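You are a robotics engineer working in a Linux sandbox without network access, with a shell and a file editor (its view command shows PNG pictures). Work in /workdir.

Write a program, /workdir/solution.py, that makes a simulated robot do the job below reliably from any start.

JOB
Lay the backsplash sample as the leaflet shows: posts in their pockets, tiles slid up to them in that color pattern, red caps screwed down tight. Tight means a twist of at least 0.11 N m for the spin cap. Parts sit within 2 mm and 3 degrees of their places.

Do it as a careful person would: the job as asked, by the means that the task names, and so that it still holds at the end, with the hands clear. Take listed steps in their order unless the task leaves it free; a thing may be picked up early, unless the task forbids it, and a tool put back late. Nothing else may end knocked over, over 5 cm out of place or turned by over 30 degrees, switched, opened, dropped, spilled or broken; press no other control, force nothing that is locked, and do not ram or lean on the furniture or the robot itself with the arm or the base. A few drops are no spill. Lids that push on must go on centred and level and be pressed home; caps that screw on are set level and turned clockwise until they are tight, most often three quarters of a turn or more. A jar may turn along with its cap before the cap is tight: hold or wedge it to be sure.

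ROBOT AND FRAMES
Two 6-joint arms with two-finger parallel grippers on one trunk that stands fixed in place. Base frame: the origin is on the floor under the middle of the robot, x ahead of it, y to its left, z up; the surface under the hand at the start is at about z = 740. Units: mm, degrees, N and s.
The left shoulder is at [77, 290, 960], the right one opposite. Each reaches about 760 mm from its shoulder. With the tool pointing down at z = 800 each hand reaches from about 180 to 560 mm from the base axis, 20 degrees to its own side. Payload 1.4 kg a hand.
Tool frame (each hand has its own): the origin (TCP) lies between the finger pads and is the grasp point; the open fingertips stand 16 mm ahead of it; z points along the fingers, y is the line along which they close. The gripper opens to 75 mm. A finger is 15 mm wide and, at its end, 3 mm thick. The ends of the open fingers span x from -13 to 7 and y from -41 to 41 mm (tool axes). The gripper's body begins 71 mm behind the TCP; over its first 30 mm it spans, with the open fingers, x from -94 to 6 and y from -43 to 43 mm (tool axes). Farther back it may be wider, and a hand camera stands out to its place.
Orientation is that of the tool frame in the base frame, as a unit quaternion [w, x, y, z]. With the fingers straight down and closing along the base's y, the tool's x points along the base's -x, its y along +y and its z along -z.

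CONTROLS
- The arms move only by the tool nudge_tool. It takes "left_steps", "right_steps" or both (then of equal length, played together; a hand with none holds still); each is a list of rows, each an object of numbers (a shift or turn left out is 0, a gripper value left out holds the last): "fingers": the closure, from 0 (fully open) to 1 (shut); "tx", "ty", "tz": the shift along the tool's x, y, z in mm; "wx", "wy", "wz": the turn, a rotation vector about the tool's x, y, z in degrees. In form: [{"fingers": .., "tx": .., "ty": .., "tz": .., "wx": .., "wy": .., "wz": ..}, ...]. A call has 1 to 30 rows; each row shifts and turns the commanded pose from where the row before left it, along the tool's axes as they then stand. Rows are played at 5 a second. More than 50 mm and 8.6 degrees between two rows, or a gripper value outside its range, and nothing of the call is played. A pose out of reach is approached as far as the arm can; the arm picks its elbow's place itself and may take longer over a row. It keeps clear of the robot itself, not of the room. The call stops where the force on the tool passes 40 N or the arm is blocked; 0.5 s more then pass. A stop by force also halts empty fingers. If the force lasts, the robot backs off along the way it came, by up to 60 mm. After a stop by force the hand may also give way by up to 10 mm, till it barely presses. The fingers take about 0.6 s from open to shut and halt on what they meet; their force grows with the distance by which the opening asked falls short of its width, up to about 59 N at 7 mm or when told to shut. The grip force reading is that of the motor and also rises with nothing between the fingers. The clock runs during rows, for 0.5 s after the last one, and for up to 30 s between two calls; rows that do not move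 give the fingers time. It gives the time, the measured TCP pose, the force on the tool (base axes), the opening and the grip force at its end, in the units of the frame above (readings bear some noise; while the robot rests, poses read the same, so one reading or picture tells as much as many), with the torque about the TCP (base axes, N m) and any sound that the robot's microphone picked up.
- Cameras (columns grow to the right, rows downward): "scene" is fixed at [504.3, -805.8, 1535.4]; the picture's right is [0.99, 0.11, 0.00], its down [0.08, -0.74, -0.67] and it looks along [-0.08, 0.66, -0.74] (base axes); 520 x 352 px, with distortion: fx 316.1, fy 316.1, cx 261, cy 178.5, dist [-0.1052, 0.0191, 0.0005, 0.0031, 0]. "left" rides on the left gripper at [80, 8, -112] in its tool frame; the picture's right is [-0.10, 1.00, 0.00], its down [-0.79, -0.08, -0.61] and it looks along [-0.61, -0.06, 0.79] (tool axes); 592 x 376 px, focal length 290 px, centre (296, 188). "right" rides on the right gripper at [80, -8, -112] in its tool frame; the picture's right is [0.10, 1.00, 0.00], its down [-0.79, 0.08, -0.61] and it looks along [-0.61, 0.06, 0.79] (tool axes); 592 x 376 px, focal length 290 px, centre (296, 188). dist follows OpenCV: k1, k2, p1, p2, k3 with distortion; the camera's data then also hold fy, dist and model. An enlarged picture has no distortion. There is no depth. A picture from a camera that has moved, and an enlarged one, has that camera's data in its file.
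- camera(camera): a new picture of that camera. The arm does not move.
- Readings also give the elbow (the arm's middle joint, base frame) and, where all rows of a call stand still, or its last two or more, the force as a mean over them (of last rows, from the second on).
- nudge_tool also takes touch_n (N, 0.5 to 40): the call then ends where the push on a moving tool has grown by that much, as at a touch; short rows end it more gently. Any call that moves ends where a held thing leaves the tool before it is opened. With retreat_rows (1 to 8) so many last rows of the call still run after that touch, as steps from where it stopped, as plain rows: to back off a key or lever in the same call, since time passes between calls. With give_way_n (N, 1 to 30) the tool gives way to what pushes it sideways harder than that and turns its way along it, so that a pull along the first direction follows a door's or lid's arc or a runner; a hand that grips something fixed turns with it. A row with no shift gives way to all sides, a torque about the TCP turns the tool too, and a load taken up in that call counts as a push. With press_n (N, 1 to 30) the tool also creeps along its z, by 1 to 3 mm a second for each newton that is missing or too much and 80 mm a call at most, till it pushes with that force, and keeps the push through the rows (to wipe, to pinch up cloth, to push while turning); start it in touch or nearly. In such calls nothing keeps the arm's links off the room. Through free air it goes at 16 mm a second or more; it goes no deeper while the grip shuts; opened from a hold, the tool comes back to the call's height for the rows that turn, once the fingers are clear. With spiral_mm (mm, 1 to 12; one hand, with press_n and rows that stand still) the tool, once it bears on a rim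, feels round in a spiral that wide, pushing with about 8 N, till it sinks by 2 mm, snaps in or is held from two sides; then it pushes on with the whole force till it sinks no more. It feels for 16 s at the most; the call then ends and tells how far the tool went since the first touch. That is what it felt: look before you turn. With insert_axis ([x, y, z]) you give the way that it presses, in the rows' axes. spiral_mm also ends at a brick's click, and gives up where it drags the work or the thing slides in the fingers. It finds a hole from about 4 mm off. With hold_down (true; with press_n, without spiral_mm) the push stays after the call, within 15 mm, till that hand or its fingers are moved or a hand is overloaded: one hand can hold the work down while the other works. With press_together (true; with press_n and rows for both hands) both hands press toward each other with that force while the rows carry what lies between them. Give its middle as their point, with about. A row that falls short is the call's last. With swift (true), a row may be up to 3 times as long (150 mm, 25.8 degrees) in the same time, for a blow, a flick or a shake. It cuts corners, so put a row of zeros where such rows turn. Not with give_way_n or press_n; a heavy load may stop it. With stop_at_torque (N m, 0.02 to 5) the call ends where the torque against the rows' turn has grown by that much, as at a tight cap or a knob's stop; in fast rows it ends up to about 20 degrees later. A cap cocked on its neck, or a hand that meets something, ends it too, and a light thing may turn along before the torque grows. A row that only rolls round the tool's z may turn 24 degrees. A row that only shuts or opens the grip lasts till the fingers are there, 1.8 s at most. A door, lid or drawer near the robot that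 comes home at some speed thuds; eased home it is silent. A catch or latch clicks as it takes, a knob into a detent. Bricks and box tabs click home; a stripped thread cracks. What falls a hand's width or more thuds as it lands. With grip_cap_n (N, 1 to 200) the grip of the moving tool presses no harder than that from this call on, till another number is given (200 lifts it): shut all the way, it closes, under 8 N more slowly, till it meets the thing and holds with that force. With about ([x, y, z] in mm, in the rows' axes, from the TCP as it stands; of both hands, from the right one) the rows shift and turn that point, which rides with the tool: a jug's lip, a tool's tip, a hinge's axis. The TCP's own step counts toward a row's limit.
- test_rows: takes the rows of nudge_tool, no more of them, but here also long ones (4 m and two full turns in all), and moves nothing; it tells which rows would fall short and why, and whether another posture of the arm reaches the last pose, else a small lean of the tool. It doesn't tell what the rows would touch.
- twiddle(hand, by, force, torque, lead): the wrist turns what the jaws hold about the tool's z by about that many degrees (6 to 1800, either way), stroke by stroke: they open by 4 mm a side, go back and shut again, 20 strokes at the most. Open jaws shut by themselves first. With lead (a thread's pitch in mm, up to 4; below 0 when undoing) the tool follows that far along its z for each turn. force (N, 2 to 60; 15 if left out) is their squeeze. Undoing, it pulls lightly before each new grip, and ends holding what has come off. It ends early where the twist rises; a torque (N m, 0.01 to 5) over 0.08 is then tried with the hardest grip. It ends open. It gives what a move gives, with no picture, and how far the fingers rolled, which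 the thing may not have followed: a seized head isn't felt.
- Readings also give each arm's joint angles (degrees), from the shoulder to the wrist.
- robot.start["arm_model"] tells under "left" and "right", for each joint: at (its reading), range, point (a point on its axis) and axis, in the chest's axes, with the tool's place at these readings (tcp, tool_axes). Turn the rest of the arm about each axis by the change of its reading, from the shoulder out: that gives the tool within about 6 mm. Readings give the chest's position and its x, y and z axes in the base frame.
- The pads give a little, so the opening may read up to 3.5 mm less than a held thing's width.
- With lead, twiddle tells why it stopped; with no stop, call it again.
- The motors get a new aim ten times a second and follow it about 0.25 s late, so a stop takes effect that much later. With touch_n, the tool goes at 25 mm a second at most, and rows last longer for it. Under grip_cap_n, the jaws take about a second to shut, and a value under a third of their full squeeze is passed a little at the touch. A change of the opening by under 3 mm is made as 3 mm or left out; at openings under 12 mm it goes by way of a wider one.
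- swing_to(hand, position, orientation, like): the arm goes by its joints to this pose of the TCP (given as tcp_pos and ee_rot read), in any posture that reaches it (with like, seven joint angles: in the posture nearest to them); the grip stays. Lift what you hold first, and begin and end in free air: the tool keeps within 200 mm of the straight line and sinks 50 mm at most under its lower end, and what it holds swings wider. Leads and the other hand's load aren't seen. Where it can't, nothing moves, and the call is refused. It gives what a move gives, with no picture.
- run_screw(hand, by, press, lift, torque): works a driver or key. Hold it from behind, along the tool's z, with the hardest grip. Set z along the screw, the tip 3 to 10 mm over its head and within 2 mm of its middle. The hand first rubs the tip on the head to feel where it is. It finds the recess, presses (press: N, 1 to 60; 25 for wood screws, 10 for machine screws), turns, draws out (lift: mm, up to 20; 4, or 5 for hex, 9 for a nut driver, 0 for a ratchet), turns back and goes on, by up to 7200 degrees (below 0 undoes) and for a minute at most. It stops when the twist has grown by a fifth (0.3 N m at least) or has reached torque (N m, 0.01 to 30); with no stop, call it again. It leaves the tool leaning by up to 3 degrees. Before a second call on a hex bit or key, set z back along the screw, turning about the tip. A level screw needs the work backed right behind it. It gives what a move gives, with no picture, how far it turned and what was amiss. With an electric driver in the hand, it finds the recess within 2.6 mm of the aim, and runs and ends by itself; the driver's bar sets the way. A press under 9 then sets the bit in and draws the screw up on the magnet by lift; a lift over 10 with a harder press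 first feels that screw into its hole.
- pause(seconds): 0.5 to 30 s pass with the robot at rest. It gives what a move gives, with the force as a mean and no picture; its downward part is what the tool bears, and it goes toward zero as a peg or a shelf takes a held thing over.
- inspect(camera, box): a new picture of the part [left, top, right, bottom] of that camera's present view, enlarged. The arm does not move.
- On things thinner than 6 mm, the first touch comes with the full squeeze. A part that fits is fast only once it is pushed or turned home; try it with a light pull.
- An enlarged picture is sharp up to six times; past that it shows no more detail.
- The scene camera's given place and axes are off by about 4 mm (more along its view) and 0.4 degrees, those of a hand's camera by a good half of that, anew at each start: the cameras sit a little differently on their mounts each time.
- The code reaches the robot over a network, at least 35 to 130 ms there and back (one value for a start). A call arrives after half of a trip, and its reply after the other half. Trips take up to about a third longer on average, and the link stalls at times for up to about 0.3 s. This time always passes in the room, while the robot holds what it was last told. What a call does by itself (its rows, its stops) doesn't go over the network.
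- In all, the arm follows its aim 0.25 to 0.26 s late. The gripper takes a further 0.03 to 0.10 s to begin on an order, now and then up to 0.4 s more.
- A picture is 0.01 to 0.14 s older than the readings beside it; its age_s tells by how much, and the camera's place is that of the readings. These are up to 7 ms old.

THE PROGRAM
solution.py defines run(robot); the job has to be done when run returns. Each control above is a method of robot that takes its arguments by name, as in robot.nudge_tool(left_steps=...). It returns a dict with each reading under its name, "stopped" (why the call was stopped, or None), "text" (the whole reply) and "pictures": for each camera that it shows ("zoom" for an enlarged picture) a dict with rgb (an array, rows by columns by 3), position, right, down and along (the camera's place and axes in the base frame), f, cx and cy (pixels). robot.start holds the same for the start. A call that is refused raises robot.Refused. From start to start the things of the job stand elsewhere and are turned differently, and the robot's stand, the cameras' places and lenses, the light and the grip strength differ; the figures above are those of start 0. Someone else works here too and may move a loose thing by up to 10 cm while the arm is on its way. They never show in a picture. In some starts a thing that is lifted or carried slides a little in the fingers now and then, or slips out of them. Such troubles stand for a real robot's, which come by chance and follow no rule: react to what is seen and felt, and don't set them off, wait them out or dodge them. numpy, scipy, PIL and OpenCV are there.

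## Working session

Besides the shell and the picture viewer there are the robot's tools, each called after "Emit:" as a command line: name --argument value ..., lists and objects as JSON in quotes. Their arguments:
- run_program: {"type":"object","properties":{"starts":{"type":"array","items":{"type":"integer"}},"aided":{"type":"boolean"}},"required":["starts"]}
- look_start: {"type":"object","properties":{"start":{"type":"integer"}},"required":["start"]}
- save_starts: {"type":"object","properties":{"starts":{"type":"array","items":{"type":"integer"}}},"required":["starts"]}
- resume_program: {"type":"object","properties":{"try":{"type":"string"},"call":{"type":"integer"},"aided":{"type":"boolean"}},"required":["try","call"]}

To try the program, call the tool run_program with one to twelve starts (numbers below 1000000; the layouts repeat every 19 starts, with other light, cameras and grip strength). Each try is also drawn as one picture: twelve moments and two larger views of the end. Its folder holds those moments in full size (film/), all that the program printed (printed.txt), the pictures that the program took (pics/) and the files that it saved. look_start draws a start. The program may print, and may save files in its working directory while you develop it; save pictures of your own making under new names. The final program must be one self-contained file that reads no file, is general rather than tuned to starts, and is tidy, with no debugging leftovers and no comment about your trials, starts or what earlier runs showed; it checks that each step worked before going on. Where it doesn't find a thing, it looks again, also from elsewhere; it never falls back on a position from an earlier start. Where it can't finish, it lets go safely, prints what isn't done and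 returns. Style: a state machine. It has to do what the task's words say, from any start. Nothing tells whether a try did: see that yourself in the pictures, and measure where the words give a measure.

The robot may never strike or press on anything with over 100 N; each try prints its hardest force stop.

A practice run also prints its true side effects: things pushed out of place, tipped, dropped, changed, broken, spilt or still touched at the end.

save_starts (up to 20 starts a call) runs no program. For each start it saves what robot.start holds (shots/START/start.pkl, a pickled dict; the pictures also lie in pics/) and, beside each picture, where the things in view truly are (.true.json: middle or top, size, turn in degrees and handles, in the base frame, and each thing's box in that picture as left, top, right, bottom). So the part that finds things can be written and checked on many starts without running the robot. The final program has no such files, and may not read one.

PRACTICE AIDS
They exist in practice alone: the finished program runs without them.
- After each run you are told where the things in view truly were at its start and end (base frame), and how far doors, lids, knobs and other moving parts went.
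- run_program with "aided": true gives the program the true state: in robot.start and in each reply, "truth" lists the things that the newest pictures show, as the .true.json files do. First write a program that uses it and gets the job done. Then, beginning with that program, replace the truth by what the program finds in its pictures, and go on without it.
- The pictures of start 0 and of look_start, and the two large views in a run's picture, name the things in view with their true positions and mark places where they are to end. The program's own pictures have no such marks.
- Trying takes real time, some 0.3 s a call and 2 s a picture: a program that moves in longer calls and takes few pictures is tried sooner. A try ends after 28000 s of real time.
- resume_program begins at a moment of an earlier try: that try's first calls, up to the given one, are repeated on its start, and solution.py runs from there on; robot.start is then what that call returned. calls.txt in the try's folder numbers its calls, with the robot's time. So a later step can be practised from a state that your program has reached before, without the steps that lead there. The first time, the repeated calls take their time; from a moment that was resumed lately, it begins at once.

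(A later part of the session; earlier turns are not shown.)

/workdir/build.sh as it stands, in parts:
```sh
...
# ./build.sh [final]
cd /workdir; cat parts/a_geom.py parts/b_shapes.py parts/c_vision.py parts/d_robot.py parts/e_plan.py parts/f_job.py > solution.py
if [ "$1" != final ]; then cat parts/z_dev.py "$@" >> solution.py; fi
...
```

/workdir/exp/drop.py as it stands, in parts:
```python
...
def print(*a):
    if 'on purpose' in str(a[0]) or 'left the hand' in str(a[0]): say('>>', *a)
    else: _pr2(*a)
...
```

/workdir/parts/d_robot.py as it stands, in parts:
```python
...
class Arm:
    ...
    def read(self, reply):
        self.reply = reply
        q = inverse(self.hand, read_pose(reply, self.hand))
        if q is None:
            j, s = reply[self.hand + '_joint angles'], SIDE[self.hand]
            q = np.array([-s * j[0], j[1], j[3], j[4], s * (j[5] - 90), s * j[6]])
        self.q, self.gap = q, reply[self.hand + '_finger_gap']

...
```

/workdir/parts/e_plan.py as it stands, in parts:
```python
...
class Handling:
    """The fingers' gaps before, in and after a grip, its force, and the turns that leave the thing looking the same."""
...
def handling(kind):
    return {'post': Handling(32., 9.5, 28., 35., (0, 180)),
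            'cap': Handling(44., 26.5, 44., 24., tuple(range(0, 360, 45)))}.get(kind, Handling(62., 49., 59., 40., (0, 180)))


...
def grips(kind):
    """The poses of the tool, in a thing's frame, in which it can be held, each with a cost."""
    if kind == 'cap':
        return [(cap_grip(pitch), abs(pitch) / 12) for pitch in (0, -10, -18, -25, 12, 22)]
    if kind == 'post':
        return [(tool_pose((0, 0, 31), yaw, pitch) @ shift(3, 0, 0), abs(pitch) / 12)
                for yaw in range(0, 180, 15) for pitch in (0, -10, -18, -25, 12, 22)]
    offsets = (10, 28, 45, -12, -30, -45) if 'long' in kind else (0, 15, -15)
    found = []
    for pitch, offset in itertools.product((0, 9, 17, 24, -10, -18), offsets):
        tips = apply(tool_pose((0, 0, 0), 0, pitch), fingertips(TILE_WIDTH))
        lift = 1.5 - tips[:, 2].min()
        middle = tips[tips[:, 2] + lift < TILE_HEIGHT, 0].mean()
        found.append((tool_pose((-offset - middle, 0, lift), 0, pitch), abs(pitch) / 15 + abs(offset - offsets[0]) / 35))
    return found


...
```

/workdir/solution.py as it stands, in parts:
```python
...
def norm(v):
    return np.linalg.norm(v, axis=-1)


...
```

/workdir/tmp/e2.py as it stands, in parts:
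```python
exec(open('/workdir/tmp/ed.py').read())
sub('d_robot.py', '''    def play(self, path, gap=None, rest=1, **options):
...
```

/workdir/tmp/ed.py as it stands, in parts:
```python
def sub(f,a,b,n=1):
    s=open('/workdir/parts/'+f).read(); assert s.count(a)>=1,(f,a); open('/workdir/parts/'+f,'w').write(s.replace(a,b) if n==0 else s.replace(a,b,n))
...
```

Emit:
run_program --starts '[163,164,165,166,167,168,169,170,171,172,173,174]'

```text
start 163: the program ran to its end; ended at 1001 s after 702 calls; force stops 0; side effects: none; picture: runs/033_start163/film.png
truly, at the start (base frame, mm): tile backer board middle [405.0, -248.0, 749.0], turned -90.0 degrees; green long tile middle [510.0, -555.0, 758.0], turned -89.0 degrees; white long tile middle [459.0, 166.0, 758.0], turned -96.0 degrees; green long tile middle [380.0, 174.0, 758.0], turned -96.0 degrees; white half tile middle [430.0, -556.0, 758.0], turned -89.0 degrees; blue half tile middle [350.0, -557.0, 758.0], turned -89.0 degrees; leveling post middle [290.0, 91.0, 762.0], turned -95.0 degrees; leveling post middle [364.0, -638.0, 764.0], turned 21.0 degrees; spin cap middle [311.0, 202.0, 760.0], turned -79.0 degrees; spin cap middle [237.0, -476.0, 759.0], turned -33.0 degrees; left tile board middle [345.0, 178.0, 747.0], turned -96.0 degrees; right tile board middle [395.0, -557.0, 747.0], turned -89.0 degrees
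truly, at the end (base frame, mm): tile backer board middle [405.0, -248.0, 749.0], turned -90.0 degrees; green long tile middle [379.0, -249.0, 758.0], turned 90.0 degrees; white long tile middle [431.0, -325.0, 758.0], turned -90.0 degrees; green long tile middle [431.0, -172.0, 758.0], turned -90.0 degrees; blue half tile middle [378.0, -363.0, 758.0], turned -90.0 degrees; leveling post middle [405.0, -172.0, 768.0], turned 88.0 degrees; spin cap middle [405.0, -325.0, 776.0], turned 143.0 degrees; spin cap middle [405.0, -172.0, 776.0], turned -143.0 degrees; right tile board middle [395.0, -557.0, 747.0], turned -89.0 degrees; cold handle middle [444.0, 600.0, 787.0], turned -90.0 degrees; bearing ring middle [540.0, 600.0, 760.0], turned -90.0 degrees; left tile board middle [345.0, 178.0, 747.0], turned -96.0 degrees; diverter board middle [550.0, 635.0, 748.0], turned -90.0 degrees; spout cap middle [625.0, 600.0, 771.0], turned -90.0 degrees
The left post is in place.
The right post is in place.
The rear left green long tile is in place.
The rear right white long tile is in place.
The front right blue half tile is in place.
The front left white half tile is in place.
The front middle green long tile is in place.
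Setback in GRASP: the cap is not where it was seen.
No cap is where it was seen.
The front middle green long tile stands 1.3 mm off.
The front left white half tile stands 1.2 mm off.
The left cap is in place.
The right cap is in place.
The sample is laid and both caps are tight.

start 164: the program ran to its end; ended at 870 s after 560 calls; force stops 0; side effects: none; picture: runs/033_start164/film.png
truly, at the start (base frame, mm): tile backer board middle [363.0, -48.0, 749.0], turned -99.0 degrees; green long tile middle [474.0, -441.0, 758.0], turned -76.0 degrees; white long tile middle [459.0, 294.0, 758.0], turned -85.0 degrees; green long tile middle [379.0, 287.0, 758.0], turned -85.0 degrees; white half tile middle [396.0, -460.0, 758.0], turned -76.0 degrees; blue half tile middle [318.0, -480.0, 758.0], turned -76.0 degrees; leveling post middle [270.0, 337.0, 764.0], turned -16.0 degrees; leveling post middle [327.0, -377.0, 762.0], turned 157.0 degrees; spin cap middle [237.0, 257.0, 760.0], turned -79.0 degrees; spin cap middle [239.0, -483.0, 760.0], turned 157.0 degrees; left tile board middle [344.0, 284.0, 747.0], turned -85.0 degrees; right tile board middle [362.0, -469.0, 747.0], turned -76.0 degrees; teal crew t-shirt middle [672.0, 363.0, 784.0], its own corners (two of the hem, then the upper outer ends) [[578.0, 355.0, 743.0], [682.0, 382.0, 742.0], [591.0, 234.0, 752.0], [603.0, 423.0, 741.0]], the middle of its top edge [782.0, 331.0, 744.0], 12% lying open
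truly, at the end (base frame, mm): tile backer board middle [363.0, -47.0, 749.0], turned -99.0 degrees; green long tile middle [337.0, -43.0, 758.0], turned 81.0 degrees; white long tile middle [377.0, -127.0, 758.0], turned -100.0 degrees; green long tile middle [402.0, 23.0, 758.0], turned -99.0 degrees; white half tile middle [356.0, 70.0, 758.0], turned 80.0 degrees; blue half tile middle [318.0, -156.0, 758.0], turned 81.0 degrees; leveling post middle [376.0, 28.0, 768.0], turned -100.0 degrees; leveling post middle [350.0, -123.0, 768.0], turned -102.0 degrees; spin cap middle [376.0, 28.0, 776.0], turned 113.0 degrees; spin cap middle [350.0, -123.0, 776.0], turned 39.0 degrees; right tile board middle [362.0, -469.0, 747.0], turned -76.0 degrees; left tile board middle [344.0, 284.0, 747.0], turned -85.0 degrees; cold handle middle [444.0, 750.0, 787.0], turned -90.0 degrees; teal crew t-shirt middle [672.0, 363.0, 784.0], its own corners (two of the hem, then the upper outer ends) [[578.0, 355.0, 743.0], [682.0, 382.0, 742.0], [591.0, 234.0, 752.0], [603.0, 423.0, 741.0]], the middle of its top edge [782.0, 331.0, 744.0], 12% lying open; bearing ring middle [540.0, 750.0, 760.0], turned -90.0 degrees
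The left post is in place.
The right post is in place.
The rear left green long tile is in place.
The rear right white long tile is in place.
The front right blue half tile is in place.
The front left white half tile is in place.
The front middle green long tile is in place.
The left cap is in place.
Setback in SCREW: the right arm was stopped: stopped in row 4 (right hand): the held thing left the tool; the commanded pose is now the measured one.
The right cap is in place.
The sample is laid and both caps are tight.

start 165: the program ran to its end; ended at 922 s after 609 calls; force stops 0; side effects: none; picture: runs/033_start165/film.png
truly, at the start (base frame, mm): tile backer board middle [462.0, -225.0, 749.0], turned -94.0 degrees; green long tile middle [545.0, -527.0, 758.0], turned -87.0 degrees; white long tile middle [564.0, 113.0, 758.0], turned -84.0 degrees; green long tile middle [484.0, 106.0, 758.0], turned -84.0 degrees; white half tile middle [465.0, -531.0, 758.0], turned -87.0 degrees; blue half tile middle [385.0, -536.0, 758.0], turned -87.0 degrees; leveling post middle [325.0, 169.0, 764.0], turned 119.0 degrees; leveling post middle [481.0, -631.0, 761.0], turned 85.0 degrees; spin cap middle [312.0, 67.0, 760.0], turned 95.0 degrees; spin cap middle [345.0, -617.0, 760.0], turned -29.0 degrees; right tile board middle [430.0, -534.0, 747.0], turned -87.0 degrees; cold handle middle [544.0, 600.0, 787.0], turned -90.0 degrees; left tile board middle [450.0, 102.0, 747.0], turned -84.0 degrees; knurled bonnet nut middle [550.0, 683.0, 766.0], turned -90.0 degrees; bearing ring middle [640.0, 600.0, 760.0], turned -90.0 degrees
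truly, at the end (base frame, mm): tile backer board middle [462.0, -225.0, 749.0], turned -94.0 degrees; green long tile middle [435.0, -223.0, 758.0], turned 86.0 degrees; white long tile middle [483.0, -304.0, 758.0], turned -95.0 degrees; green long tile middle [494.0, -151.0, 758.0], turned -94.0 degrees; white half tile middle [444.0, -109.0, 758.0], turned 85.0 degrees; blue half tile middle [427.0, -338.0, 758.0], turned -94.0 degrees; leveling post middle [468.0, -149.0, 768.0], turned -96.0 degrees; leveling post middle [456.0, -302.0, 768.0], turned 83.0 degrees; spin cap middle [468.0, -149.0, 776.0], turned -20.0 degrees; spin cap middle [456.0, -302.0, 776.0], turned 36.0 degrees; right tile board middle [430.0, -534.0, 747.0], turned -87.0 degrees; cold handle middle [544.0, 600.0, 787.0], turned -90.0 degrees; knurled bonnet nut middle [550.0, 683.0, 766.0], turned -90.0 degrees; bearing ring middle [640.0, 600.0, 760.0], turned -90.0 degrees; left tile board middle [450.0, 102.0, 747.0], turned -84.0 degrees; cold index cap middle [614.0, 683.0, 757.0], turned -90.0 degrees
No post is where it was seen.
The left post is in place.
The right post is in place.
The rear left green long tile is in place.
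Setback in PUT: the left arm was stopped: stopped in row 6 (left hand): the held thing left the tool; the commanded pose is now the measured one.
The white long tile has left the hand.
The rear right white long tile is in place.
The front right blue half tile is in place.
The front left white half tile is in place.
The front middle green long tile is in place.
The left cap is in place.
The right cap is in place.
The sample is laid and both caps are tight.

start 166: the program ran to its end; ended at 829 s after 539 calls; force stops 0; side effects: none; picture: runs/033_start166/film.png
truly, at the start (base frame, mm): tile backer board middle [374.0, -35.0, 749.0], turned 93.0 degrees; green long tile middle [507.0, -342.0, 758.0], turned -85.0 degrees; white long tile middle [517.0, 295.0, 758.0], turned -120.0 degrees; green long tile middle [447.0, 335.0, 758.0], turned -120.0 degrees; white half tile middle [427.0, -349.0, 758.0], turned -85.0 degrees; blue half tile middle [347.0, -355.0, 758.0], turned -85.0 degrees; leveling post middle [367.0, 338.0, 764.0], turned -16.0 degrees; leveling post middle [232.0, -427.0, 761.0], turned -168.0 degrees; spin cap middle [314.0, 380.0, 760.0], turned -173.0 degrees; spin cap middle [360.0, -436.0, 760.0], turned -36.0 degrees; left tile board middle [417.0, 352.0, 747.0], turned -120.0 degrees; right tile board middle [392.0, -352.0, 747.0], turned -85.0 degrees
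truly, at the end (base frame, mm): tile backer board middle [374.0, -35.0, 749.0], turned 93.0 degrees; green long tile middle [401.0, -33.0, 758.0], turned 93.0 degrees; white long tile middle [343.0, 40.0, 758.0], turned 93.0 degrees; green long tile middle [352.0, -112.0, 758.0], turned 93.0 degrees; white half tile middle [407.0, -148.0, 758.0], turned 93.0 degrees; blue half tile middle [394.0, 81.0, 758.0], turned 94.0 degrees; leveling post middle [370.0, 42.0, 768.0], turned -89.0 degrees; leveling post middle [379.0, -111.0, 768.0], turned 91.0 degrees; spin cap middle [370.0, 42.0, 776.0], turned 147.0 degrees; spin cap middle [379.0, -111.0, 776.0], turned 131.0 degrees; right tile board middle [392.0, -352.0, 747.0], turned -85.0 degrees; left tile board middle [417.0, 352.0, 747.0], turned -120.0 degrees; cold handle middle [494.0, 800.0, 787.0], turned -90.0 degrees
The left post is in place.
The right post is in place.
The rear left green long tile is in place.
The rear right white long tile is in place.
The front right blue half tile is in place.
The front left white half tile is in place.
The front middle green long tile is in place.
The right cap is in place.
The left cap is in place.
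The sample is laid and both caps are tight.

start 167: the program ran to its end; ended at 860 s after 604 calls; force stops 0; side effects: none; picture: runs/033_start167/film.png
truly, at the start (base frame, mm): tile backer board middle [448.0, -131.0, 749.0], turned 8.0 degrees; green long tile middle [572.0, -535.0, 758.0], turned -90.0 degrees; white long tile middle [565.0, 195.0, 758.0], turned -73.0 degrees; green long tile middle [488.0, 172.0, 758.0], turned -73.0 degrees; white half tile middle [492.0, -535.0, 758.0], turned -90.0 degrees; blue half tile middle [412.0, -534.0, 758.0], turned -90.0 degrees; leveling post middle [362.0, 220.0, 764.0], turned 153.0 degrees; leveling post middle [353.0, -432.0, 761.0], turned -2.0 degrees; spin cap middle [443.0, 63.0, 759.0], turned -158.0 degrees; spin cap middle [344.0, -594.0, 760.0], turned -34.0 degrees; right tile board middle [457.0, -535.0, 747.0], turned -90.0 degrees; cold handle middle [544.0, 650.0, 787.0], turned -90.0 degrees; left tile board middle [455.0, 161.0, 747.0], turned -73.0 degrees
truly, at the end (base frame, mm): tile backer board middle [448.0, -131.0, 749.0], turned 8.0 degrees; green long tile middle [452.0, -157.0, 758.0], turned 8.0 degrees; white long tile middle [520.0, -94.0, 758.0], turned 7.0 degrees; green long tile middle [369.0, -115.0, 758.0], turned 7.0 degrees; white half tile middle [338.0, -172.0, 758.0], turned 7.0 degrees; blue half tile middle [565.0, -142.0, 758.0], turned 9.0 degrees; leveling post middle [372.0, -142.0, 768.0], turned -173.0 degrees; leveling post middle [524.0, -120.0, 768.0], turned 6.0 degrees; spin cap middle [524.0, -120.0, 776.0], turned 152.0 degrees; spin cap middle [372.0, -142.0, 776.0], turned 100.0 degrees; right tile board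 middle [457.0, -535.0, 747.0], turned -90.0 degrees; cold handle middle [544.0, 650.0, 787.0], turned -90.0 degrees; left tile board middle [455.0, 161.0, 747.0], turned -73.0 degrees; knurled bonnet nut middle [550.0, 733.0, 766.0], turned -90.0 degrees
The right post is in place.
The left post is in place.
The rear left green long tile is in place.
The rear right white long tile is in place.
The front right blue half tile is in place.
The front left white half tile is in place.
The front middle green long tile is in place.
The right cap is in place.
The left cap is in place.
The sample is laid and both caps are tight.

start 168: the program ran to its end; ended at 911 s after 590 calls; force stops 0; side effects: none; picture: runs/033_start168/film.png
truly, at the start (base frame, mm): tile backer board middle [447.0, -44.0, 749.0], turned -13.0 degrees; green long tile middle [605.0, -472.0, 758.0], turned -81.0 degrees; white long tile middle [594.0, 258.0, 758.0], turned -99.0 degrees; green long tile middle [515.0, 271.0, 758.0], turned -99.0 degrees; white half tile middle [526.0, -485.0, 758.0], turned -81.0 degrees; blue half tile middle [447.0, -498.0, 758.0], turned -81.0 degrees; leveling post middle [302.0, 287.0, 758.0], turned -47.0 degrees; leveling post middle [349.0, -513.0, 764.0], turned 177.0 degrees; spin cap middle [382.0, 301.0, 760.0], turned 174.0 degrees; spin cap middle [290.0, -367.0, 755.0], turned 21.0 degrees; right tile board middle [492.0, -491.0, 747.0], turned -81.0 degrees; left tile board middle [480.0, 277.0, 747.0], turned -99.0 degrees
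truly, at the end (base frame, mm): tile backer board middle [447.0, -44.0, 749.0], turned -13.0 degrees; green long tile middle [441.0, -70.0, 758.0], turned 167.0 degrees; white long tile middle [528.0, -35.0, 758.0], turned 167.0 degrees; green long tile middle [379.0, -1.0, 758.0], turned 167.0 degrees; white half tile middle [330.0, -44.0, 758.0], turned -13.0 degrees; blue half tile middle [553.0, -95.0, 758.0], turned -13.0 degrees; leveling post middle [372.0, -27.0, 768.0], turned -14.0 degrees; spin cap middle [372.0, -27.0, 776.0], turned -122.0 degrees; spin cap middle [522.0, -61.0, 776.0], turned 70.0 degrees; right tile board middle [492.0, -491.0, 747.0], turned -81.0 degrees; left tile board middle [481.0, 277.0, 747.0], turned -99.0 degrees; cold handle middle [544.0, 700.0, 787.0], turned -90.0 degrees
The left post is in place.
The right post is in place.
The rear left green long tile is in place.
The rear right white long tile is in place.
The front right blue half tile is in place.
The front left white half tile is in place.
The front middle green long tile is in place.
The right cap is in place.
The left cap is in place.
The sample is laid and both caps are tight.

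start 169: the program ran to its end; ended at 1101 s after 730 calls; force stops 0; side effects: none; picture: runs/033_start169/film.png
truly, at the start (base frame, mm): tile backer board middle [531.0, -48.0, 749.0], turned -99.0 degrees; green long tile middle [617.0, -400.0, 758.0], turned -99.0 degrees; white long tile middle [610.0, 255.0, 758.0], turned -90.0 degrees; green long tile middle [530.0, 255.0, 758.0], turned -90.0 degrees; white half tile middle [538.0, -387.0, 758.0], turned -99.0 degrees; blue half tile middle [459.0, -374.0, 758.0], turned -99.0 degrees; leveling post middle [456.0, 249.0, 764.0], turned -62.0 degrees; leveling post middle [392.0, -466.0, 761.0], turned -122.0 degrees; spin cap middle [361.0, 353.0, 758.0], turned 77.0 degrees; spin cap middle [432.0, -295.0, 760.0], turned 67.0 degrees; right tile board middle [504.0, -381.0, 747.0], turned -99.0 degrees; left tile board middle [495.0, 255.0, 747.0], turned -90.0 degrees
truly, at the end (base frame, mm): tile backer board middle [531.0, -48.0, 749.0], turned -99.0 degrees; green long tile middle [504.0, -44.0, 758.0], turned 82.0 degrees; white long tile middle [546.0, -128.0, 758.0], turned 81.0 degrees; green long tile middle [570.0, 23.0, 758.0], turned -99.0 degrees; white half tile middle [522.0, 69.0, 758.0], turned 81.0 degrees; blue half tile middle [488.0, -158.0, 758.0], turned 82.0 degrees; leveling post middle [520.0, -124.0, 768.0], turned 79.0 degrees; spin cap middle [543.0, 27.0, 776.0], turned 50.0 degrees; spin cap middle [520.0, -124.0, 776.0], turned 138.0 degrees; right tile board middle [504.0, -381.0, 747.0], turned -99.0 degrees; left tile board middle [495.0, 255.0, 747.0], turned -90.0 degrees
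No post is where it was seen.
The right post is in place.
The left post is in place.
The rear left green long tile is in place.
The rear right white long tile is in place.
The front right blue half tile is in place.
The front left white half tile is in place.
The front middle green long tile is in place.
The left cap is in place.
The right cap is in place.
The sample is laid and both caps are tight.

start 170: the program ran to its end; ended at 939 s after 624 calls; force stops 0; side effects: none; picture: runs/033_start170/film.png
truly, at the start (base frame, mm): tile backer board middle [465.0, -118.0, 749.0], turned 85.0 degrees; green long tile middle [584.0, -487.0, 758.0], turned -95.0 degrees; white long tile middle [611.0, 225.0, 758.0], turned -91.0 degrees; green long tile middle [531.0, 226.0, 758.0], turned -91.0 degrees; white half tile middle [505.0, -480.0, 758.0], turned -95.0 degrees; blue half tile middle [425.0, -473.0, 758.0], turned -95.0 degrees; leveling post middle [332.0, 117.0, 758.0], turned 116.0 degrees; leveling post middle [379.0, -543.0, 764.0], turned 113.0 degrees; spin cap middle [439.0, 207.0, 760.0], turned 160.0 degrees; spin cap middle [439.0, -383.0, 760.0], turned -82.0 degrees; right tile board middle [470.0, -477.0, 747.0], turned -95.0 degrees; left tile board middle [496.0, 226.0, 747.0], turned -91.0 degrees
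truly, at the end (base frame, mm): tile backer board middle [465.0, -118.0, 749.0], turned 85.0 degrees; green long tile middle [491.0, -120.0, 758.0], turned 86.0 degrees; white long tile middle [445.0, -40.0, 758.0], turned -95.0 degrees; green long tile middle [432.0, -192.0, 758.0], turned -95.0 degrees; white half tile middle [481.0, -234.0, 758.0], turned 85.0 degrees; blue half tile middle [501.0, -6.0, 758.0], turned 86.0 degrees; leveling post middle [458.0, -194.0, 768.0], turned -97.0 degrees; spin cap middle [471.0, -42.0, 776.0], turned 47.0 degrees; spin cap middle [458.0, -194.0, 776.0], turned -43.0 degrees; right tile board middle [470.0, -477.0, 747.0], turned -95.0 degrees; left tile board middle [496.0, 226.0, 747.0], turned -91.0 degrees; cold handle middle [594.0, 700.0, 787.0], turned -90.0 degrees
The left post is in place.
The right post is in place.
The rear left green long tile is in place.
The rear right white long tile is in place.
The front right blue half tile is in place.
The front left white half tile is in place.
The front middle green long tile is in place.
The right cap is in place.
The left cap is in place.
The sample is laid and both caps are tight.

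start 171: the program ran to its end; ended at 847 s after 535 calls; force stops 0; side effects: none; picture: runs/033_start171/film.png
truly, at the start (base frame, mm): tile backer board middle [382.0, -108.0, 749.0], turned -65.0 degrees; green long tile middle [537.0, -436.0, 758.0], turned -94.0 degrees; white long tile middle [542.0, 253.0, 758.0], turned -80.0 degrees; green long tile middle [463.0, 239.0, 758.0], turned -80.0 degrees; white half tile middle [457.0, -431.0, 758.0], turned -94.0 degrees; blue half tile middle [377.0, -426.0, 758.0], turned -94.0 degrees; leveling post middle [307.0, 166.0, 764.0], turned 167.0 degrees; leveling post middle [393.0, -529.0, 761.0], turned 178.0 degrees; spin cap middle [366.0, 299.0, 760.0], turned 40.0 degrees; spin cap middle [281.0, -377.0, 760.0], turned 156.0 degrees; left tile board middle [429.0, 233.0, 747.0], turned -80.0 degrees; right tile board middle [422.0, -429.0, 747.0], turned -94.0 degrees; teal crew t-shirt middle [722.0, 313.0, 784.0], its own corners (two of the hem, then the upper outer ends) [[628.0, 305.0, 743.0], [732.0, 332.0, 742.0], [641.0, 184.0, 752.0], [653.0, 372.0, 741.0]], the middle of its top edge [832.0, 281.0, 744.0], 12% lying open
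truly, at the end (base frame, mm): tile backer board middle [382.0, -107.0, 749.0], turned -65.0 degrees; green long tile middle [358.0, -119.0, 758.0], turned 115.0 degrees; white long tile middle [438.0, -165.0, 758.0], turned -65.0 degrees; green long tile middle [374.0, -27.0, 758.0], turned -65.0 degrees; white half tile middle [310.0, -14.0, 758.0], turned 115.0 degrees; blue half tile middle [406.0, -222.0, 758.0], turned -64.0 degrees; leveling post middle [350.0, -38.0, 768.0], turned 113.0 degrees; spin cap middle [350.0, -38.0, 776.0], turned 49.0 degrees; spin cap middle [414.0, -176.0, 776.0], turned 68.0 degrees; right tile board middle [422.0, -429.0, 747.0], turned -94.0 degrees; left tile board middle [429.0, 233.0, 747.0], turned -80.0 degrees; cold handle middle [494.0, 700.0, 787.0], turned -90.0 degrees; knurled bonnet nut middle [500.0, 783.0, 766.0], turned -90.0 degrees; bearing ring middle [590.0, 700.0, 760.0], turned -90.0 degrees
The left post is in place.
The right post is in place.
The rear left green long tile is in place.
The rear right white long tile is in place.
The front right blue half tile is in place.
Setback in PUT: the right arm was stopped: stopped in row 5 (right hand): the held thing left the tool; the commanded pose is now the measured one.
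The white half tile has left the hand.
The front left white half tile is in place.
The front middle green long tile is in place.
The right cap is in place.
The left cap is in place.
The sample is laid and both caps are tight.

start 172: the program ran to its end; ended at 944 s after 652 calls; force stops 0; side effects: none; picture: runs/033_start172/film.png
truly, at the start (base frame, mm): tile backer board middle [384.0, -96.0, 749.0], turned -98.0 degrees; green long tile middle [533.0, -512.0, 758.0], turned -79.0 degrees; white long tile middle [510.0, 205.0, 758.0], turned -90.0 degrees; green long tile middle [430.0, 205.0, 758.0], turned -90.0 degrees; white half tile middle [455.0, -528.0, 758.0], turned -79.0 degrees; blue half tile middle [376.0, -544.0, 758.0], turned -79.0 degrees; leveling post middle [307.0, 226.0, 764.0], turned -152.0 degrees; leveling post middle [354.0, -456.0, 763.0], turned -149.0 degrees; spin cap middle [238.0, 227.0, 759.0], turned -111.0 degrees; spin cap middle [416.0, -453.0, 760.0], turned -112.0 degrees; right tile board middle [421.0, -535.0, 747.0], turned -79.0 degrees; left tile board middle [395.0, 205.0, 747.0], turned -90.0 degrees; cold handle middle [494.0, 700.0, 787.0], turned -90.0 degrees; knurled bonnet nut middle [500.0, 783.0, 766.0], turned -90.0 degrees; bearing ring middle [590.0, 700.0, 760.0], turned -90.0 degrees
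truly, at the end (base frame, mm): tile backer board middle [384.0, -96.0, 749.0], turned -98.0 degrees; green long tile middle [357.0, -93.0, 758.0], turned 82.0 degrees; white long tile middle [399.0, -176.0, 758.0], turned -98.0 degrees; green long tile middle [420.0, -25.0, 758.0], turned -98.0 degrees; white half tile middle [373.0, 21.0, 758.0], turned 81.0 degrees; blue half tile middle [342.0, -206.0, 758.0], turned 83.0 degrees; leveling post middle [394.0, -21.0, 768.0], turned 80.0 degrees; leveling post middle [373.0, -172.0, 768.0], turned -100.0 degrees; spin cap middle [394.0, -21.0, 776.0], turned -86.0 degrees; spin cap middle [373.0, -172.0, 776.0], turned -91.0 degrees; right tile board middle [421.0, -535.0, 747.0], turned -79.0 degrees; left tile board middle [395.0, 205.0, 747.0], turned -90.0 degrees; cold handle middle [494.0, 700.0, 787.0], turned -90.0 degrees; knurled bonnet nut middle [500.0, 783.0, 766.0], turned -90.0 degrees
The left post does not sit as it should.
The left post is in place.
The right post is in place.
The rear left green long tile is in place.
The rear right white long tile is in place.
The front right blue half tile is in place.
The front left white half tile is in place.
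Setback in PUT: the right arm was stopped: stopped in row 5 (right hand): the held thing left the tool; the commanded pose is now the measured one.
The green long tile has left the hand.
The front middle green long tile is in place.
Setback in GRASP: the left arm fell short of its way.
Setback in APPROACH: the left arm fell short of its way.
The left cap is in place.
The right cap is in place.
The sample is laid and both caps are tight.

start 173: the program ran to its end; ended at 1015 s after 670 calls; force stops 0; side effects: none; picture: runs/033_start173/film.png
truly, at the start (base frame, mm): tile backer board middle [453.0, -5.0, 749.0], turned 103.0 degrees; green long tile middle [603.0, -351.0, 758.0], turned -97.0 degrees; white long tile middle [614.0, 301.0, 758.0], turned -93.0 degrees; green long tile middle [534.0, 305.0, 758.0], turned -93.0 degrees; white half tile middle [523.0, -341.0, 758.0], turned -97.0 degrees; blue half tile middle [444.0, -331.0, 758.0], turned -97.0 degrees; leveling post middle [408.0, 380.0, 764.0], turned 75.0 degrees; leveling post middle [501.0, -435.0, 762.0], turned -123.0 degrees; spin cap middle [337.0, 265.0, 758.0], turned -20.0 degrees; spin cap middle [377.0, -282.0, 760.0], turned -97.0 degrees; right tile board middle [489.0, -337.0, 747.0], turned -97.0 degrees; left tile board middle [499.0, 307.0, 747.0], turned -93.0 degrees
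truly, at the end (base frame, mm): tile backer board middle [453.0, -5.0, 749.0], turned 103.0 degrees; green long tile middle [479.0, 1.0, 758.0], turned -77.0 degrees; white long tile middle [410.0, 64.0, 758.0], turned -77.0 degrees; green long tile middle [444.0, -86.0, 758.0], turned 103.0 degrees; white half tile middle [504.0, -111.0, 758.0], turned 102.0 degrees; blue half tile middle [454.0, 112.0, 758.0], turned -76.0 degrees; leveling post middle [436.0, 69.0, 768.0], turned -79.0 degrees; leveling post middle [470.0, -80.0, 768.0], turned -80.0 degrees; spin cap middle [436.0, 69.0, 776.0], turned 133.0 degrees; spin cap middle [470.0, -80.0, 776.0], turned 70.0 degrees; right tile board middle [489.0, -337.0, 747.0], turned -97.0 degrees; left tile board middle [499.0, 307.0, 747.0], turned -93.0 degrees
The right post is in place.
The left post is in place.
The rear left green long tile is in place.
The rear right white long tile is in place.
Setback in PUT: the right arm was stopped: stopped in row 6 (right hand): the held thing left the tool; the commanded pose is now the measured one.
The blue half tile has left the hand.
Setback in PUT: the right arm was stopped: stopped in row 6 (right hand): the held thing left the tool; the commanded pose is now the measured one.
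The blue half tile has left the hand.
The front right blue half tile is in place.
The front left white half tile is in place.
The front middle green long tile is in place.
The right cap is in place.
The left cap is in place.
The sample is laid and both caps are tight.

start 174: the program ran to its end; ended at 855 s after 584 calls; force stops 0; side effects: none; picture: runs/033_start174/film.png
truly, at the start (base frame, mm): tile backer board middle [317.0, -153.0, 749.0], turned 99.0 degrees; green long tile middle [498.0, -499.0, 758.0], turned -96.0 degrees; white long tile middle [457.0, 179.0, 758.0], turned -99.0 degrees; green long tile middle [378.0, 192.0, 758.0], turned -99.0 degrees; white half tile middle [419.0, -491.0, 758.0], turned -96.0 degrees; blue half tile middle [339.0, -482.0, 758.0], turned -96.0 degrees; leveling post middle [197.0, 212.0, 764.0], turned -6.0 degrees; leveling post middle [407.0, -393.0, 762.0], turned -155.0 degrees; spin cap middle [303.0, 233.0, 760.0], turned 152.0 degrees; spin cap middle [418.0, -582.0, 759.0], turned 149.0 degrees; left tile board middle [344.0, 197.0, 747.0], turned -99.0 degrees; right tile board middle [384.0, -487.0, 747.0], turned -96.0 degrees; teal crew t-shirt middle [672.0, 263.0, 784.0], its own corners (two of the hem, then the upper outer ends) [[578.0, 255.0, 743.0], [682.0, 282.0, 742.0], [591.0, 134.0, 752.0], [603.0, 322.0, 741.0]], the middle of its top edge [782.0, 231.0, 744.0], 12% lying open
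truly, at the end (base frame, mm): tile backer board middle [318.0, -153.0, 749.0], turned 100.0 degrees; green long tile middle [344.0, -148.0, 758.0], turned 100.0 degrees; white long tile middle [279.0, -82.0, 758.0], turned -80.0 degrees; green long tile middle [305.0, -233.0, 758.0], turned -81.0 degrees; white half tile middle [364.0, -262.0, 758.0], turned -81.0 degrees; blue half tile middle [324.0, -35.0, 758.0], turned 100.0 degrees; leveling post middle [330.0, -228.0, 768.0], turned 99.0 degrees; leveling post middle [305.0, -78.0, 768.0], turned -82.0 degrees; spin cap middle [305.0, -78.0, 776.0], turned -11.0 degrees; spin cap middle [330.0, -228.0, 776.0], turned -174.0 degrees; right tile board middle [384.0, -487.0, 747.0], turned -96.0 degrees; cold handle middle [444.0, 650.0, 787.0], turned -90.0 degrees; left tile board middle [344.0, 197.0, 747.0], turned -99.0 degrees; bearing ring middle [540.0, 650.0, 760.0], turned -90.0 degrees; diverter board middle [550.0, 685.0, 748.0], turned -90.0 degrees; spout cap middle [625.0, 650.0, 771.0], turned -90.0 degrees
Setback in GRASP: the post is not where it was seen.
The left post is in place.
The right post is in place.
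The rear left green long tile is in place.
The rear right white long tile is in place.
The front right blue half tile is in place.
The front left white half tile is in place.
The front middle green long tile is in place.
The right cap is in place.
The left cap is in place.
The sample is laid and both caps are tight.
```

```bash
cd /workdir/tmp; cat > err2.py <<'E'
# stdin rows: start | board x y yaw | G x y yaw | W .. | G | w | b | P .. | C x y
import sys,numpy as np
H={'G':[(-76.4,26.4),(0,-26.4)],'W':[(76.4,26.4)],'w':[(-114.6,-26.4)],'b':[(114.6,-26.4)],'P':[(-76.4,0),(76.4,0)],'C':[(-76.4,0),(76.4,0)]}
for line in sys.stdin:
    s,b,*it=[x.split() for x in line.split('|')];b=np.float64(b);a=np.radians(b[2]);R=np.array([[np.cos(a),np.sin(a)],[-np.sin(a),np.cos(a)]]);out=[];worst=0
    for k,*v in it:
        v=np.float64(v);p=R@(v[:2]-b[:2]);e=min((p-h for h in H[k]),key=np.linalg.norm);worst=max(worst,np.linalg.norm(e))
        out.append('%s %.1f%s'%(k,np.linalg.norm(e),'' if k=='C' else '/%d'%((v[2]-b[2]+90)%180-90)))
    print(s[0],'worst %.1f'%worst,' '.join(out))
E
python3 err2.py <<'E'
163|405 -248 -90|G 379 -249 90|W 431 -325 -90|G 431 -172 -90|b 378 -363 -90|P 405 -172 88|C 405 -325|C 405 -172
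164|363 -47 -99|G 337 -43 81|W 377 -127 -100|G 402 23 -99|w 356 70 80|b 318 -156 81|P 376 28 -100|P 350 -123 -102
165|462 -225 -94|G 435 -223 86|W 483 -304 -95|G 494 -151 -94|w 444 -109 85|b 427 -338 -94|P 468 -149 -96|P 456 -302 83
166|374 -35 93|G 401 -33 93|W 343 40 93|G 352 -112 93|w 407 -148 93|b 394 81 94|P 370 42 -89|P 379 -111 91
167|448 -131 8|G 452 -157 8|W 520 -94 7|G 369 -115 7|w 338 -172 7|b 565 -142 9|P 372 -142 -173|P 524 -120 6
168|447 -44 -13|G 441 -70 167|W 528 -35 167|G 379 -1 167|w 330 -44 -13|b 553 -95 -13|P 372 -27 -14|C 522 -61
169|531 -48 -99|G 504 -44 82|W 546 -128 81|G 570 23 -99|w 522 69 81|b 488 -158 82|P 520 -124 79|C 543 27
170|465 -118 85|G 491 -120 86|W 445 -40 -95|G 432 -192 -95|w 481 -234 85|b 501 -6 86|P 458 -194 -97|C 471 -42
171|382 -107 -65|G 358 -119 115|W 438 -165 -65|G 374 -27 -65|w 310 -14 115|b 406 -222 -64|P 350 -38 113|C 414 -176
172|384 -96 -98|G 357 -93 82|W 399 -176 -98|G 420 -25 -98|w 373 21 81|b 342 -206 83|P 394 -21 80|P 373 -172 -100
173|453 -5 103|G 479 1 -77|W 410 64 -77|G 444 -86 103|w 504 -111 102|b 454 112 -76|P 436 69 -79|P 470 -80 -80
174|318 -153 100|G 344 -148 100|W 279 -82 -80|G 305 -233 -81|w 364 -262 -81|b 324 -35 100|P 330 -228 99|P 305 -78 -82
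E
cp ../solution.py final_033.py; cp -r ../parts parts_033; ls ../runs/033_start163/film ../runs/033_start163/pics | tail -30
```

```text
163 worst 1.1 G 1.1/0 W 0.7/0 G 0.6/0 b 0.7/0 P 0.4/-2 C 0.6 C 0.4
164 worst 1.6 G 0.1/0 W 0.4/-1 G 1.6/0 w 1.2/-1 b 1.0/0 P 1.1/-1 P 1.2/-3
165 worst 1.0 G 0.7/0 W 0.9/-1 G 0.5/0 w 0.4/-1 b 0.8/0 P 0.7/-2 P 1.0/-3
166 worst 1.0 G 0.9/0 W 0.6/0 G 0.8/0 w 0.6/0 b 0.4/1 P 0.7/-2 P 1.0/-2
167 worst 1.1 G 0.4/0 W 0.2/-1 G 0.6/-1 w 1.1/-1 b 0.8/1 P 0.5/-1 P 0.5/-2
168 worst 0.8 G 0.3/0 W 0.8/0 G 0.5/0 w 0.6/0 b 0.6/0 P 0.6/-1 C 0.6
169 worst 1.4 G 0.9/1 W 1.0/0 G 1.0/0 w 0.9/0 b 1.4/1 P 1.1/-2 C 0.5
170 worst 0.7 G 0.4/1 W 0.5/0 G 0.2/0 w 0.6/0 b 0.3/1 P 0.4/-2 C 0.7
171 worst 0.8 G 0.8/0 W 0.2/0 G 0.5/0 w 0.5/0 b 0.5/1 P 0.4/-2 C 0.4
172 worst 1.3 G 1.1/0 W 0.8/0 G 1.3/0 w 0.8/-1 b 0.2/1 P 0.9/-2 P 0.5/-2
173 worst 1.2 G 0.3/0 W 0.5/0 G 0.8/0 w 0.6/-1 b 1.2/1 P 0.5/-2 P 0.6/-3
174 worst 1.3 G 0.4/0 W 0.4/0 G 0.3/-1 w 0.7/-1 b 0.6/0 P 1.3/-1 P 0.4/-2
649_zoom.json
649_zoom.png
657_zoom.json
657_zoom.png
658_right.json
658_right.png
661_zoom.json
661_zoom.png
662_right.json
662_right.png
669_right.json
669_right.png
670_zoom.json
670_zoom.png
673_right.json
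673_right.png
674_zoom.json
674_zoom.png
745_right.json
745_right.png
746_zoom.json
746_zoom.png
749_right.json
749_right.png
750_zoom.json
750_zoom.png
753_right.json
753_right.png
754_zoom.json
754_zoom.png
```

View /workdir/runs/033_start163/film.png

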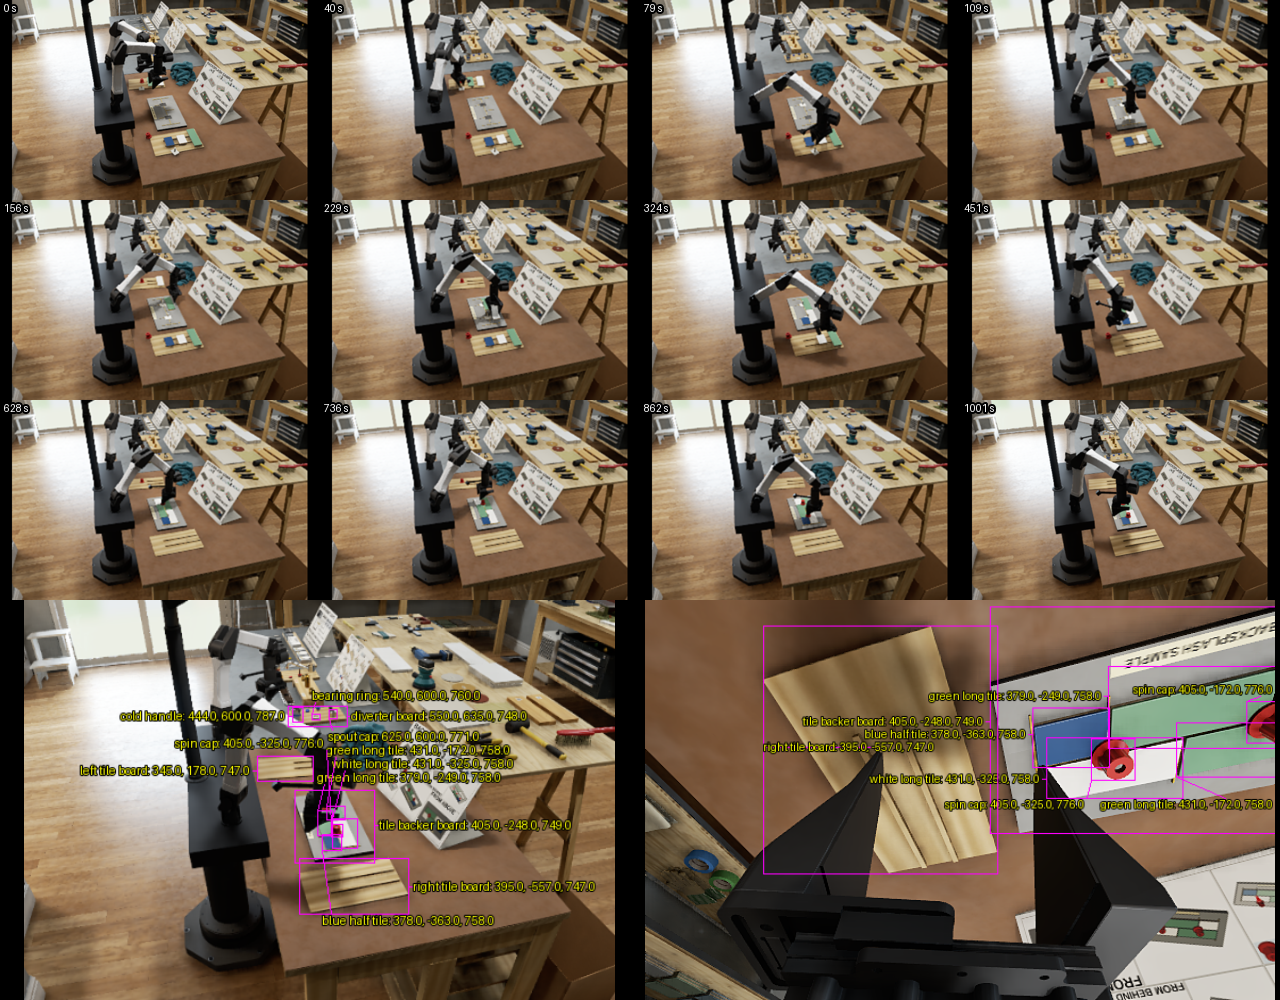

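```bash
cd /workdir; python3 - <<'E'
import glob,re,numpy as np,collections
D=collections.defaultdict(list)
for f in sorted(glob.glob('runs/02[3-7]*/log.txt')+glob.glob('runs/03[01]*/log.txt')):
    L=open(f).read().split('\n')
    for i,l in enumerate(L):
        if re.search(r'\] PUT (left|right)',l) and 'GRASP' in ' '.join(L[max(i-6,0):i]):
            m=re.search(r'track (\S+(?: \w)?) \[([^\]]*)\]',L[i+1])
            if m: D[m[1].split()[0] if m[1].split()[0] in('post','cap') else 'tile'].append((np.float64(m[2].split()),f.split('/')[1]))
for k,v in D.items():
    a=np.array([x for x,_ in v]);d=np.linalg.norm(a[:,:3],axis=1);r=np.linalg.norm(a[:,3:5],axis=1)
    print(k,len(v),'shift pct',np.percentile(d,[50,90,97,100]).round(1),'tilt',np.percentile(r,[50,90,97,100]).round(1))
    for i in np.argsort(-d-r)[:10]: print('   ',v[i][1],a[i])
E
grep -n -B6 -A3 "left the tool" runs/033_start164/calls.txt | cut -c1-260 | head -30
```

```text
post 154 shift pct [ 1.8  3.6  6.9 17. ] tilt [0.9 3.  5.  7. ]
    031_start146 [-8.9 -7.2 12.6  5.6  2.3  3. ]
    027_start112 [ 7.  -7.  10.2 -4.8  5.1  3.6]
    027_start112 [ 4.6 -6.1  7.6 -2.9  5.5  2.5]
    030_start143 [-4.1 -6.7  6.   1.7  2.1  4.7]
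    031_start148 [-4.   1.8  1.7  3.   3.2 -0.7]
    027_start113 [-3.2 -3.1  3.8 -0.2 -3.  -0.5]
    026_start105 [-2.3 -3.9  5.3 -1.1 -1.2  0.1]
    026_start79 [-0.5  0.8 -1.8  0.2  5.7 -2. ]
    025_start86 [-2.3 -2.3  6.   0.6  0.2  0.8]
    024_start56 [-3.4  0.8  2.6 -0.3 -2.7 -0.2]
tile 333 shift pct [1.6 3.2 4.2 7.8] tilt [ 0.4  2.1  3.4 11.7]
    023_start55 [-0.4  3.1  7.1  6.2 -9.9  2.8]
    031_start143 [-2.6  0.3 -5.8 -0.2  7.5 -0.4]
    023_start47 [-3.3  0.3  5.3 -2.7 -6.6 -2.6]
    023_start47 [-0.7 -0.6  1.4 -9.4 -0.2 -0.4]
    023_start47 [-2.  -1.3  3.7 -1.2 -4.4 -1.7]
    031_start144 [ 0.2 -0.4 -4.9  0.2  3.5 -0.5]
    023_start39 [ 0.7  0.1 -4.3 -0.4  3.9 -0.3]
    030_start142 [ 2.2 -0.2 -3.2 -0.2 -3.6  0.1]
    031_start143 [-1.9 -0.8 -3.5  0.1 -3.3  0. ]
    024_start54 [-4.   0.5  1.8 -0.3 -2.6 -0.3]
cap 136 shift pct [2.2 3.6 4.2 6.1] tilt [1.6 2.6 3.5 3.8]
    023_start52 [-1.6 -0.1 -5.6  0.9 -2.5  0.4]
    024_start61 [ 0.5  3.7 -2.3  0.3  3.6 -0.2]
    030_start117 [-0.7  0.3 -3.1  0.6 -3.5  1. ]
    031_start147 [ 0.6  3.7 -0.6  1.  -2.7 -0.2]
    026_start98 [-1.7  0.9 -5.8  0.5  0.1 -0.4]
    031_start144 [ 1.4  2.3 -1.1 -0.1 -3.7 -1.3]
    026_start79 [ 0.7 -1.3 -2.1 -1.2 -3.6  0.4]
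    024_start54 [ 0.3 -1.4 -4.1 -0.6 -1.9 -1. ]
    027_start124 [-0.7 -1.6 -3.   0.1 -2.5 -1. ]
    023_start41 [ 1.2 -1.2 -3.3 -0.6  2.1 -0.7]
```

```bash
cd /workdir; head -3 runs/033_start164/calls.txt | cut -c1-300; grep -n -i "stop" runs/033_start164/calls.txt | cut -c1-300 | head; cat runs/033_start164/printed.txt | head -20; sed -n '470,530p' runs/033_start164/calls.txt | cut -c1-150; ls runs/033_start164/pics | grep png | tail -22 | tr '\n' ' '
```

```text
1 3.0 s nudge_tool
2 3.9 s swing_to
3 4.0 s camera
The left post is in place.
The right post is in place.
The rear left green long tile is in place.
The rear right white long tile is in place.
The front right blue half tile is in place.
The front left white half tile is in place.
The front middle green long tile is in place.
The left cap is in place.
Setback in SCREW: the right arm was stopped: stopped in row 4 (right hand): the held thing left the tool; the commanded pose is now the measured one.
The right cap is in place.
The sample is laid and both caps are tight.
470 715.7 s nudge_tool
471 721.3 s nudge_tool
472 722.3 s nudge_tool
473 723.4 s nudge_tool
474 726.0 s nudge_tool
475 728.6 s nudge_tool
476 731.2 s nudge_tool
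477 733.9 s nudge_tool
478 735.0 s nudge_tool
479 736.2 s nudge_tool
480 741.8 s nudge_tool
481 742.9 s nudge_tool
482 744.0 s nudge_tool
483 746.6 s nudge_tool
484 749.0 s nudge_tool
485 751.7 s nudge_tool
486 754.5 s nudge_tool
487 755.5 s nudge_tool
488 756.7 s nudge_tool
489 762.4 s nudge_tool
490 763.4 s nudge_tool
491 766.2 s nudge_tool
492 768.9 s nudge_tool
493 771.5 s nudge_tool
494 774.1 s nudge_tool
495 775.2 s nudge_tool
496 776.4 s nudge_tool
497 782.0 s nudge_tool
498 783.1 s nudge_tool
499 784.1 s nudge_tool
500 787.0 s nudge_tool
501 789.4 s nudge_tool
502 791.0 s nudge_tool
503 792.5 s nudge_tool
504 793.9 s nudge_tool
505 795.3 s nudge_tool
506 796.7 s nudge_tool
507 798.2 s nudge_tool
508 799.6 s nudge_tool
509 801.0 s nudge_tool
510 802.0 s nudge_tool
511 803.3 s nudge_tool
512 808.9 s nudge_tool
513 810.0 s nudge_tool
514 812.8 s nudge_tool
515 814.2 s nudge_tool
516 815.6 s nudge_tool
517 817.0 s nudge_tool
518 818.5 s nudge_tool
519 819.9 s nudge_tool
520 821.9 s nudge_tool
521 823.7 s nudge_tool
522 824.9 s nudge_tool
523 826.4 s nudge_tool
524 828.0 s nudge_tool
525 828.9 s swing_to
526 829.0 s camera
527 829.1 s inspect
528 833.5 s nudge_tool
529 834.3 s swing_to
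530 834.4 s camera
473_right.png 475_zoom.png 483_zoom.png 484_right.png 487_zoom.png 488_right.png 495_right.png 496_zoom.png 500_right.png 501_zoom.png 576_right.png 577_zoom.png 580_right.png 581_zoom.png 596_right.png 597_zoom.png 600_right.png 601_zoom.png 604_right.png 605_zoom.png 608_right.png 609_zoom.png 
```

```bash
cd /workdir; sed -n 912p solution.py; cat > /tmp/e.py <<'E'
exec(open('/workdir/tmp/ed.py').read())
sub('e_plan.py','''    return {'post': Handling(32., 9.5, 28., 35., (0, 180)),
            'cap': Handling(44., 26.5, 44., 24., tuple(range(0, 360, 45)))}.get(kind, Handling(62., 49., 59., 40., (0, 180)))
''','''    if kind == 'post':
        return Handling(32., 9.5, 28., 35., (0, 180))
    if kind == 'cap':
        return Handling(44., 26.5, 44., 24., tuple(range(0, 360, 45)))
    return Handling(62., 49., 59., 40., (0, 180))
''')
E
python3 /tmp/e.py; ./build.sh
```

```text
            'cap': Handling(44., 26.5, 44., 24., tuple(range(0, 360, 45)))}.get(kind, Handling(62., 49., 59., 40., (0, 180)))
```

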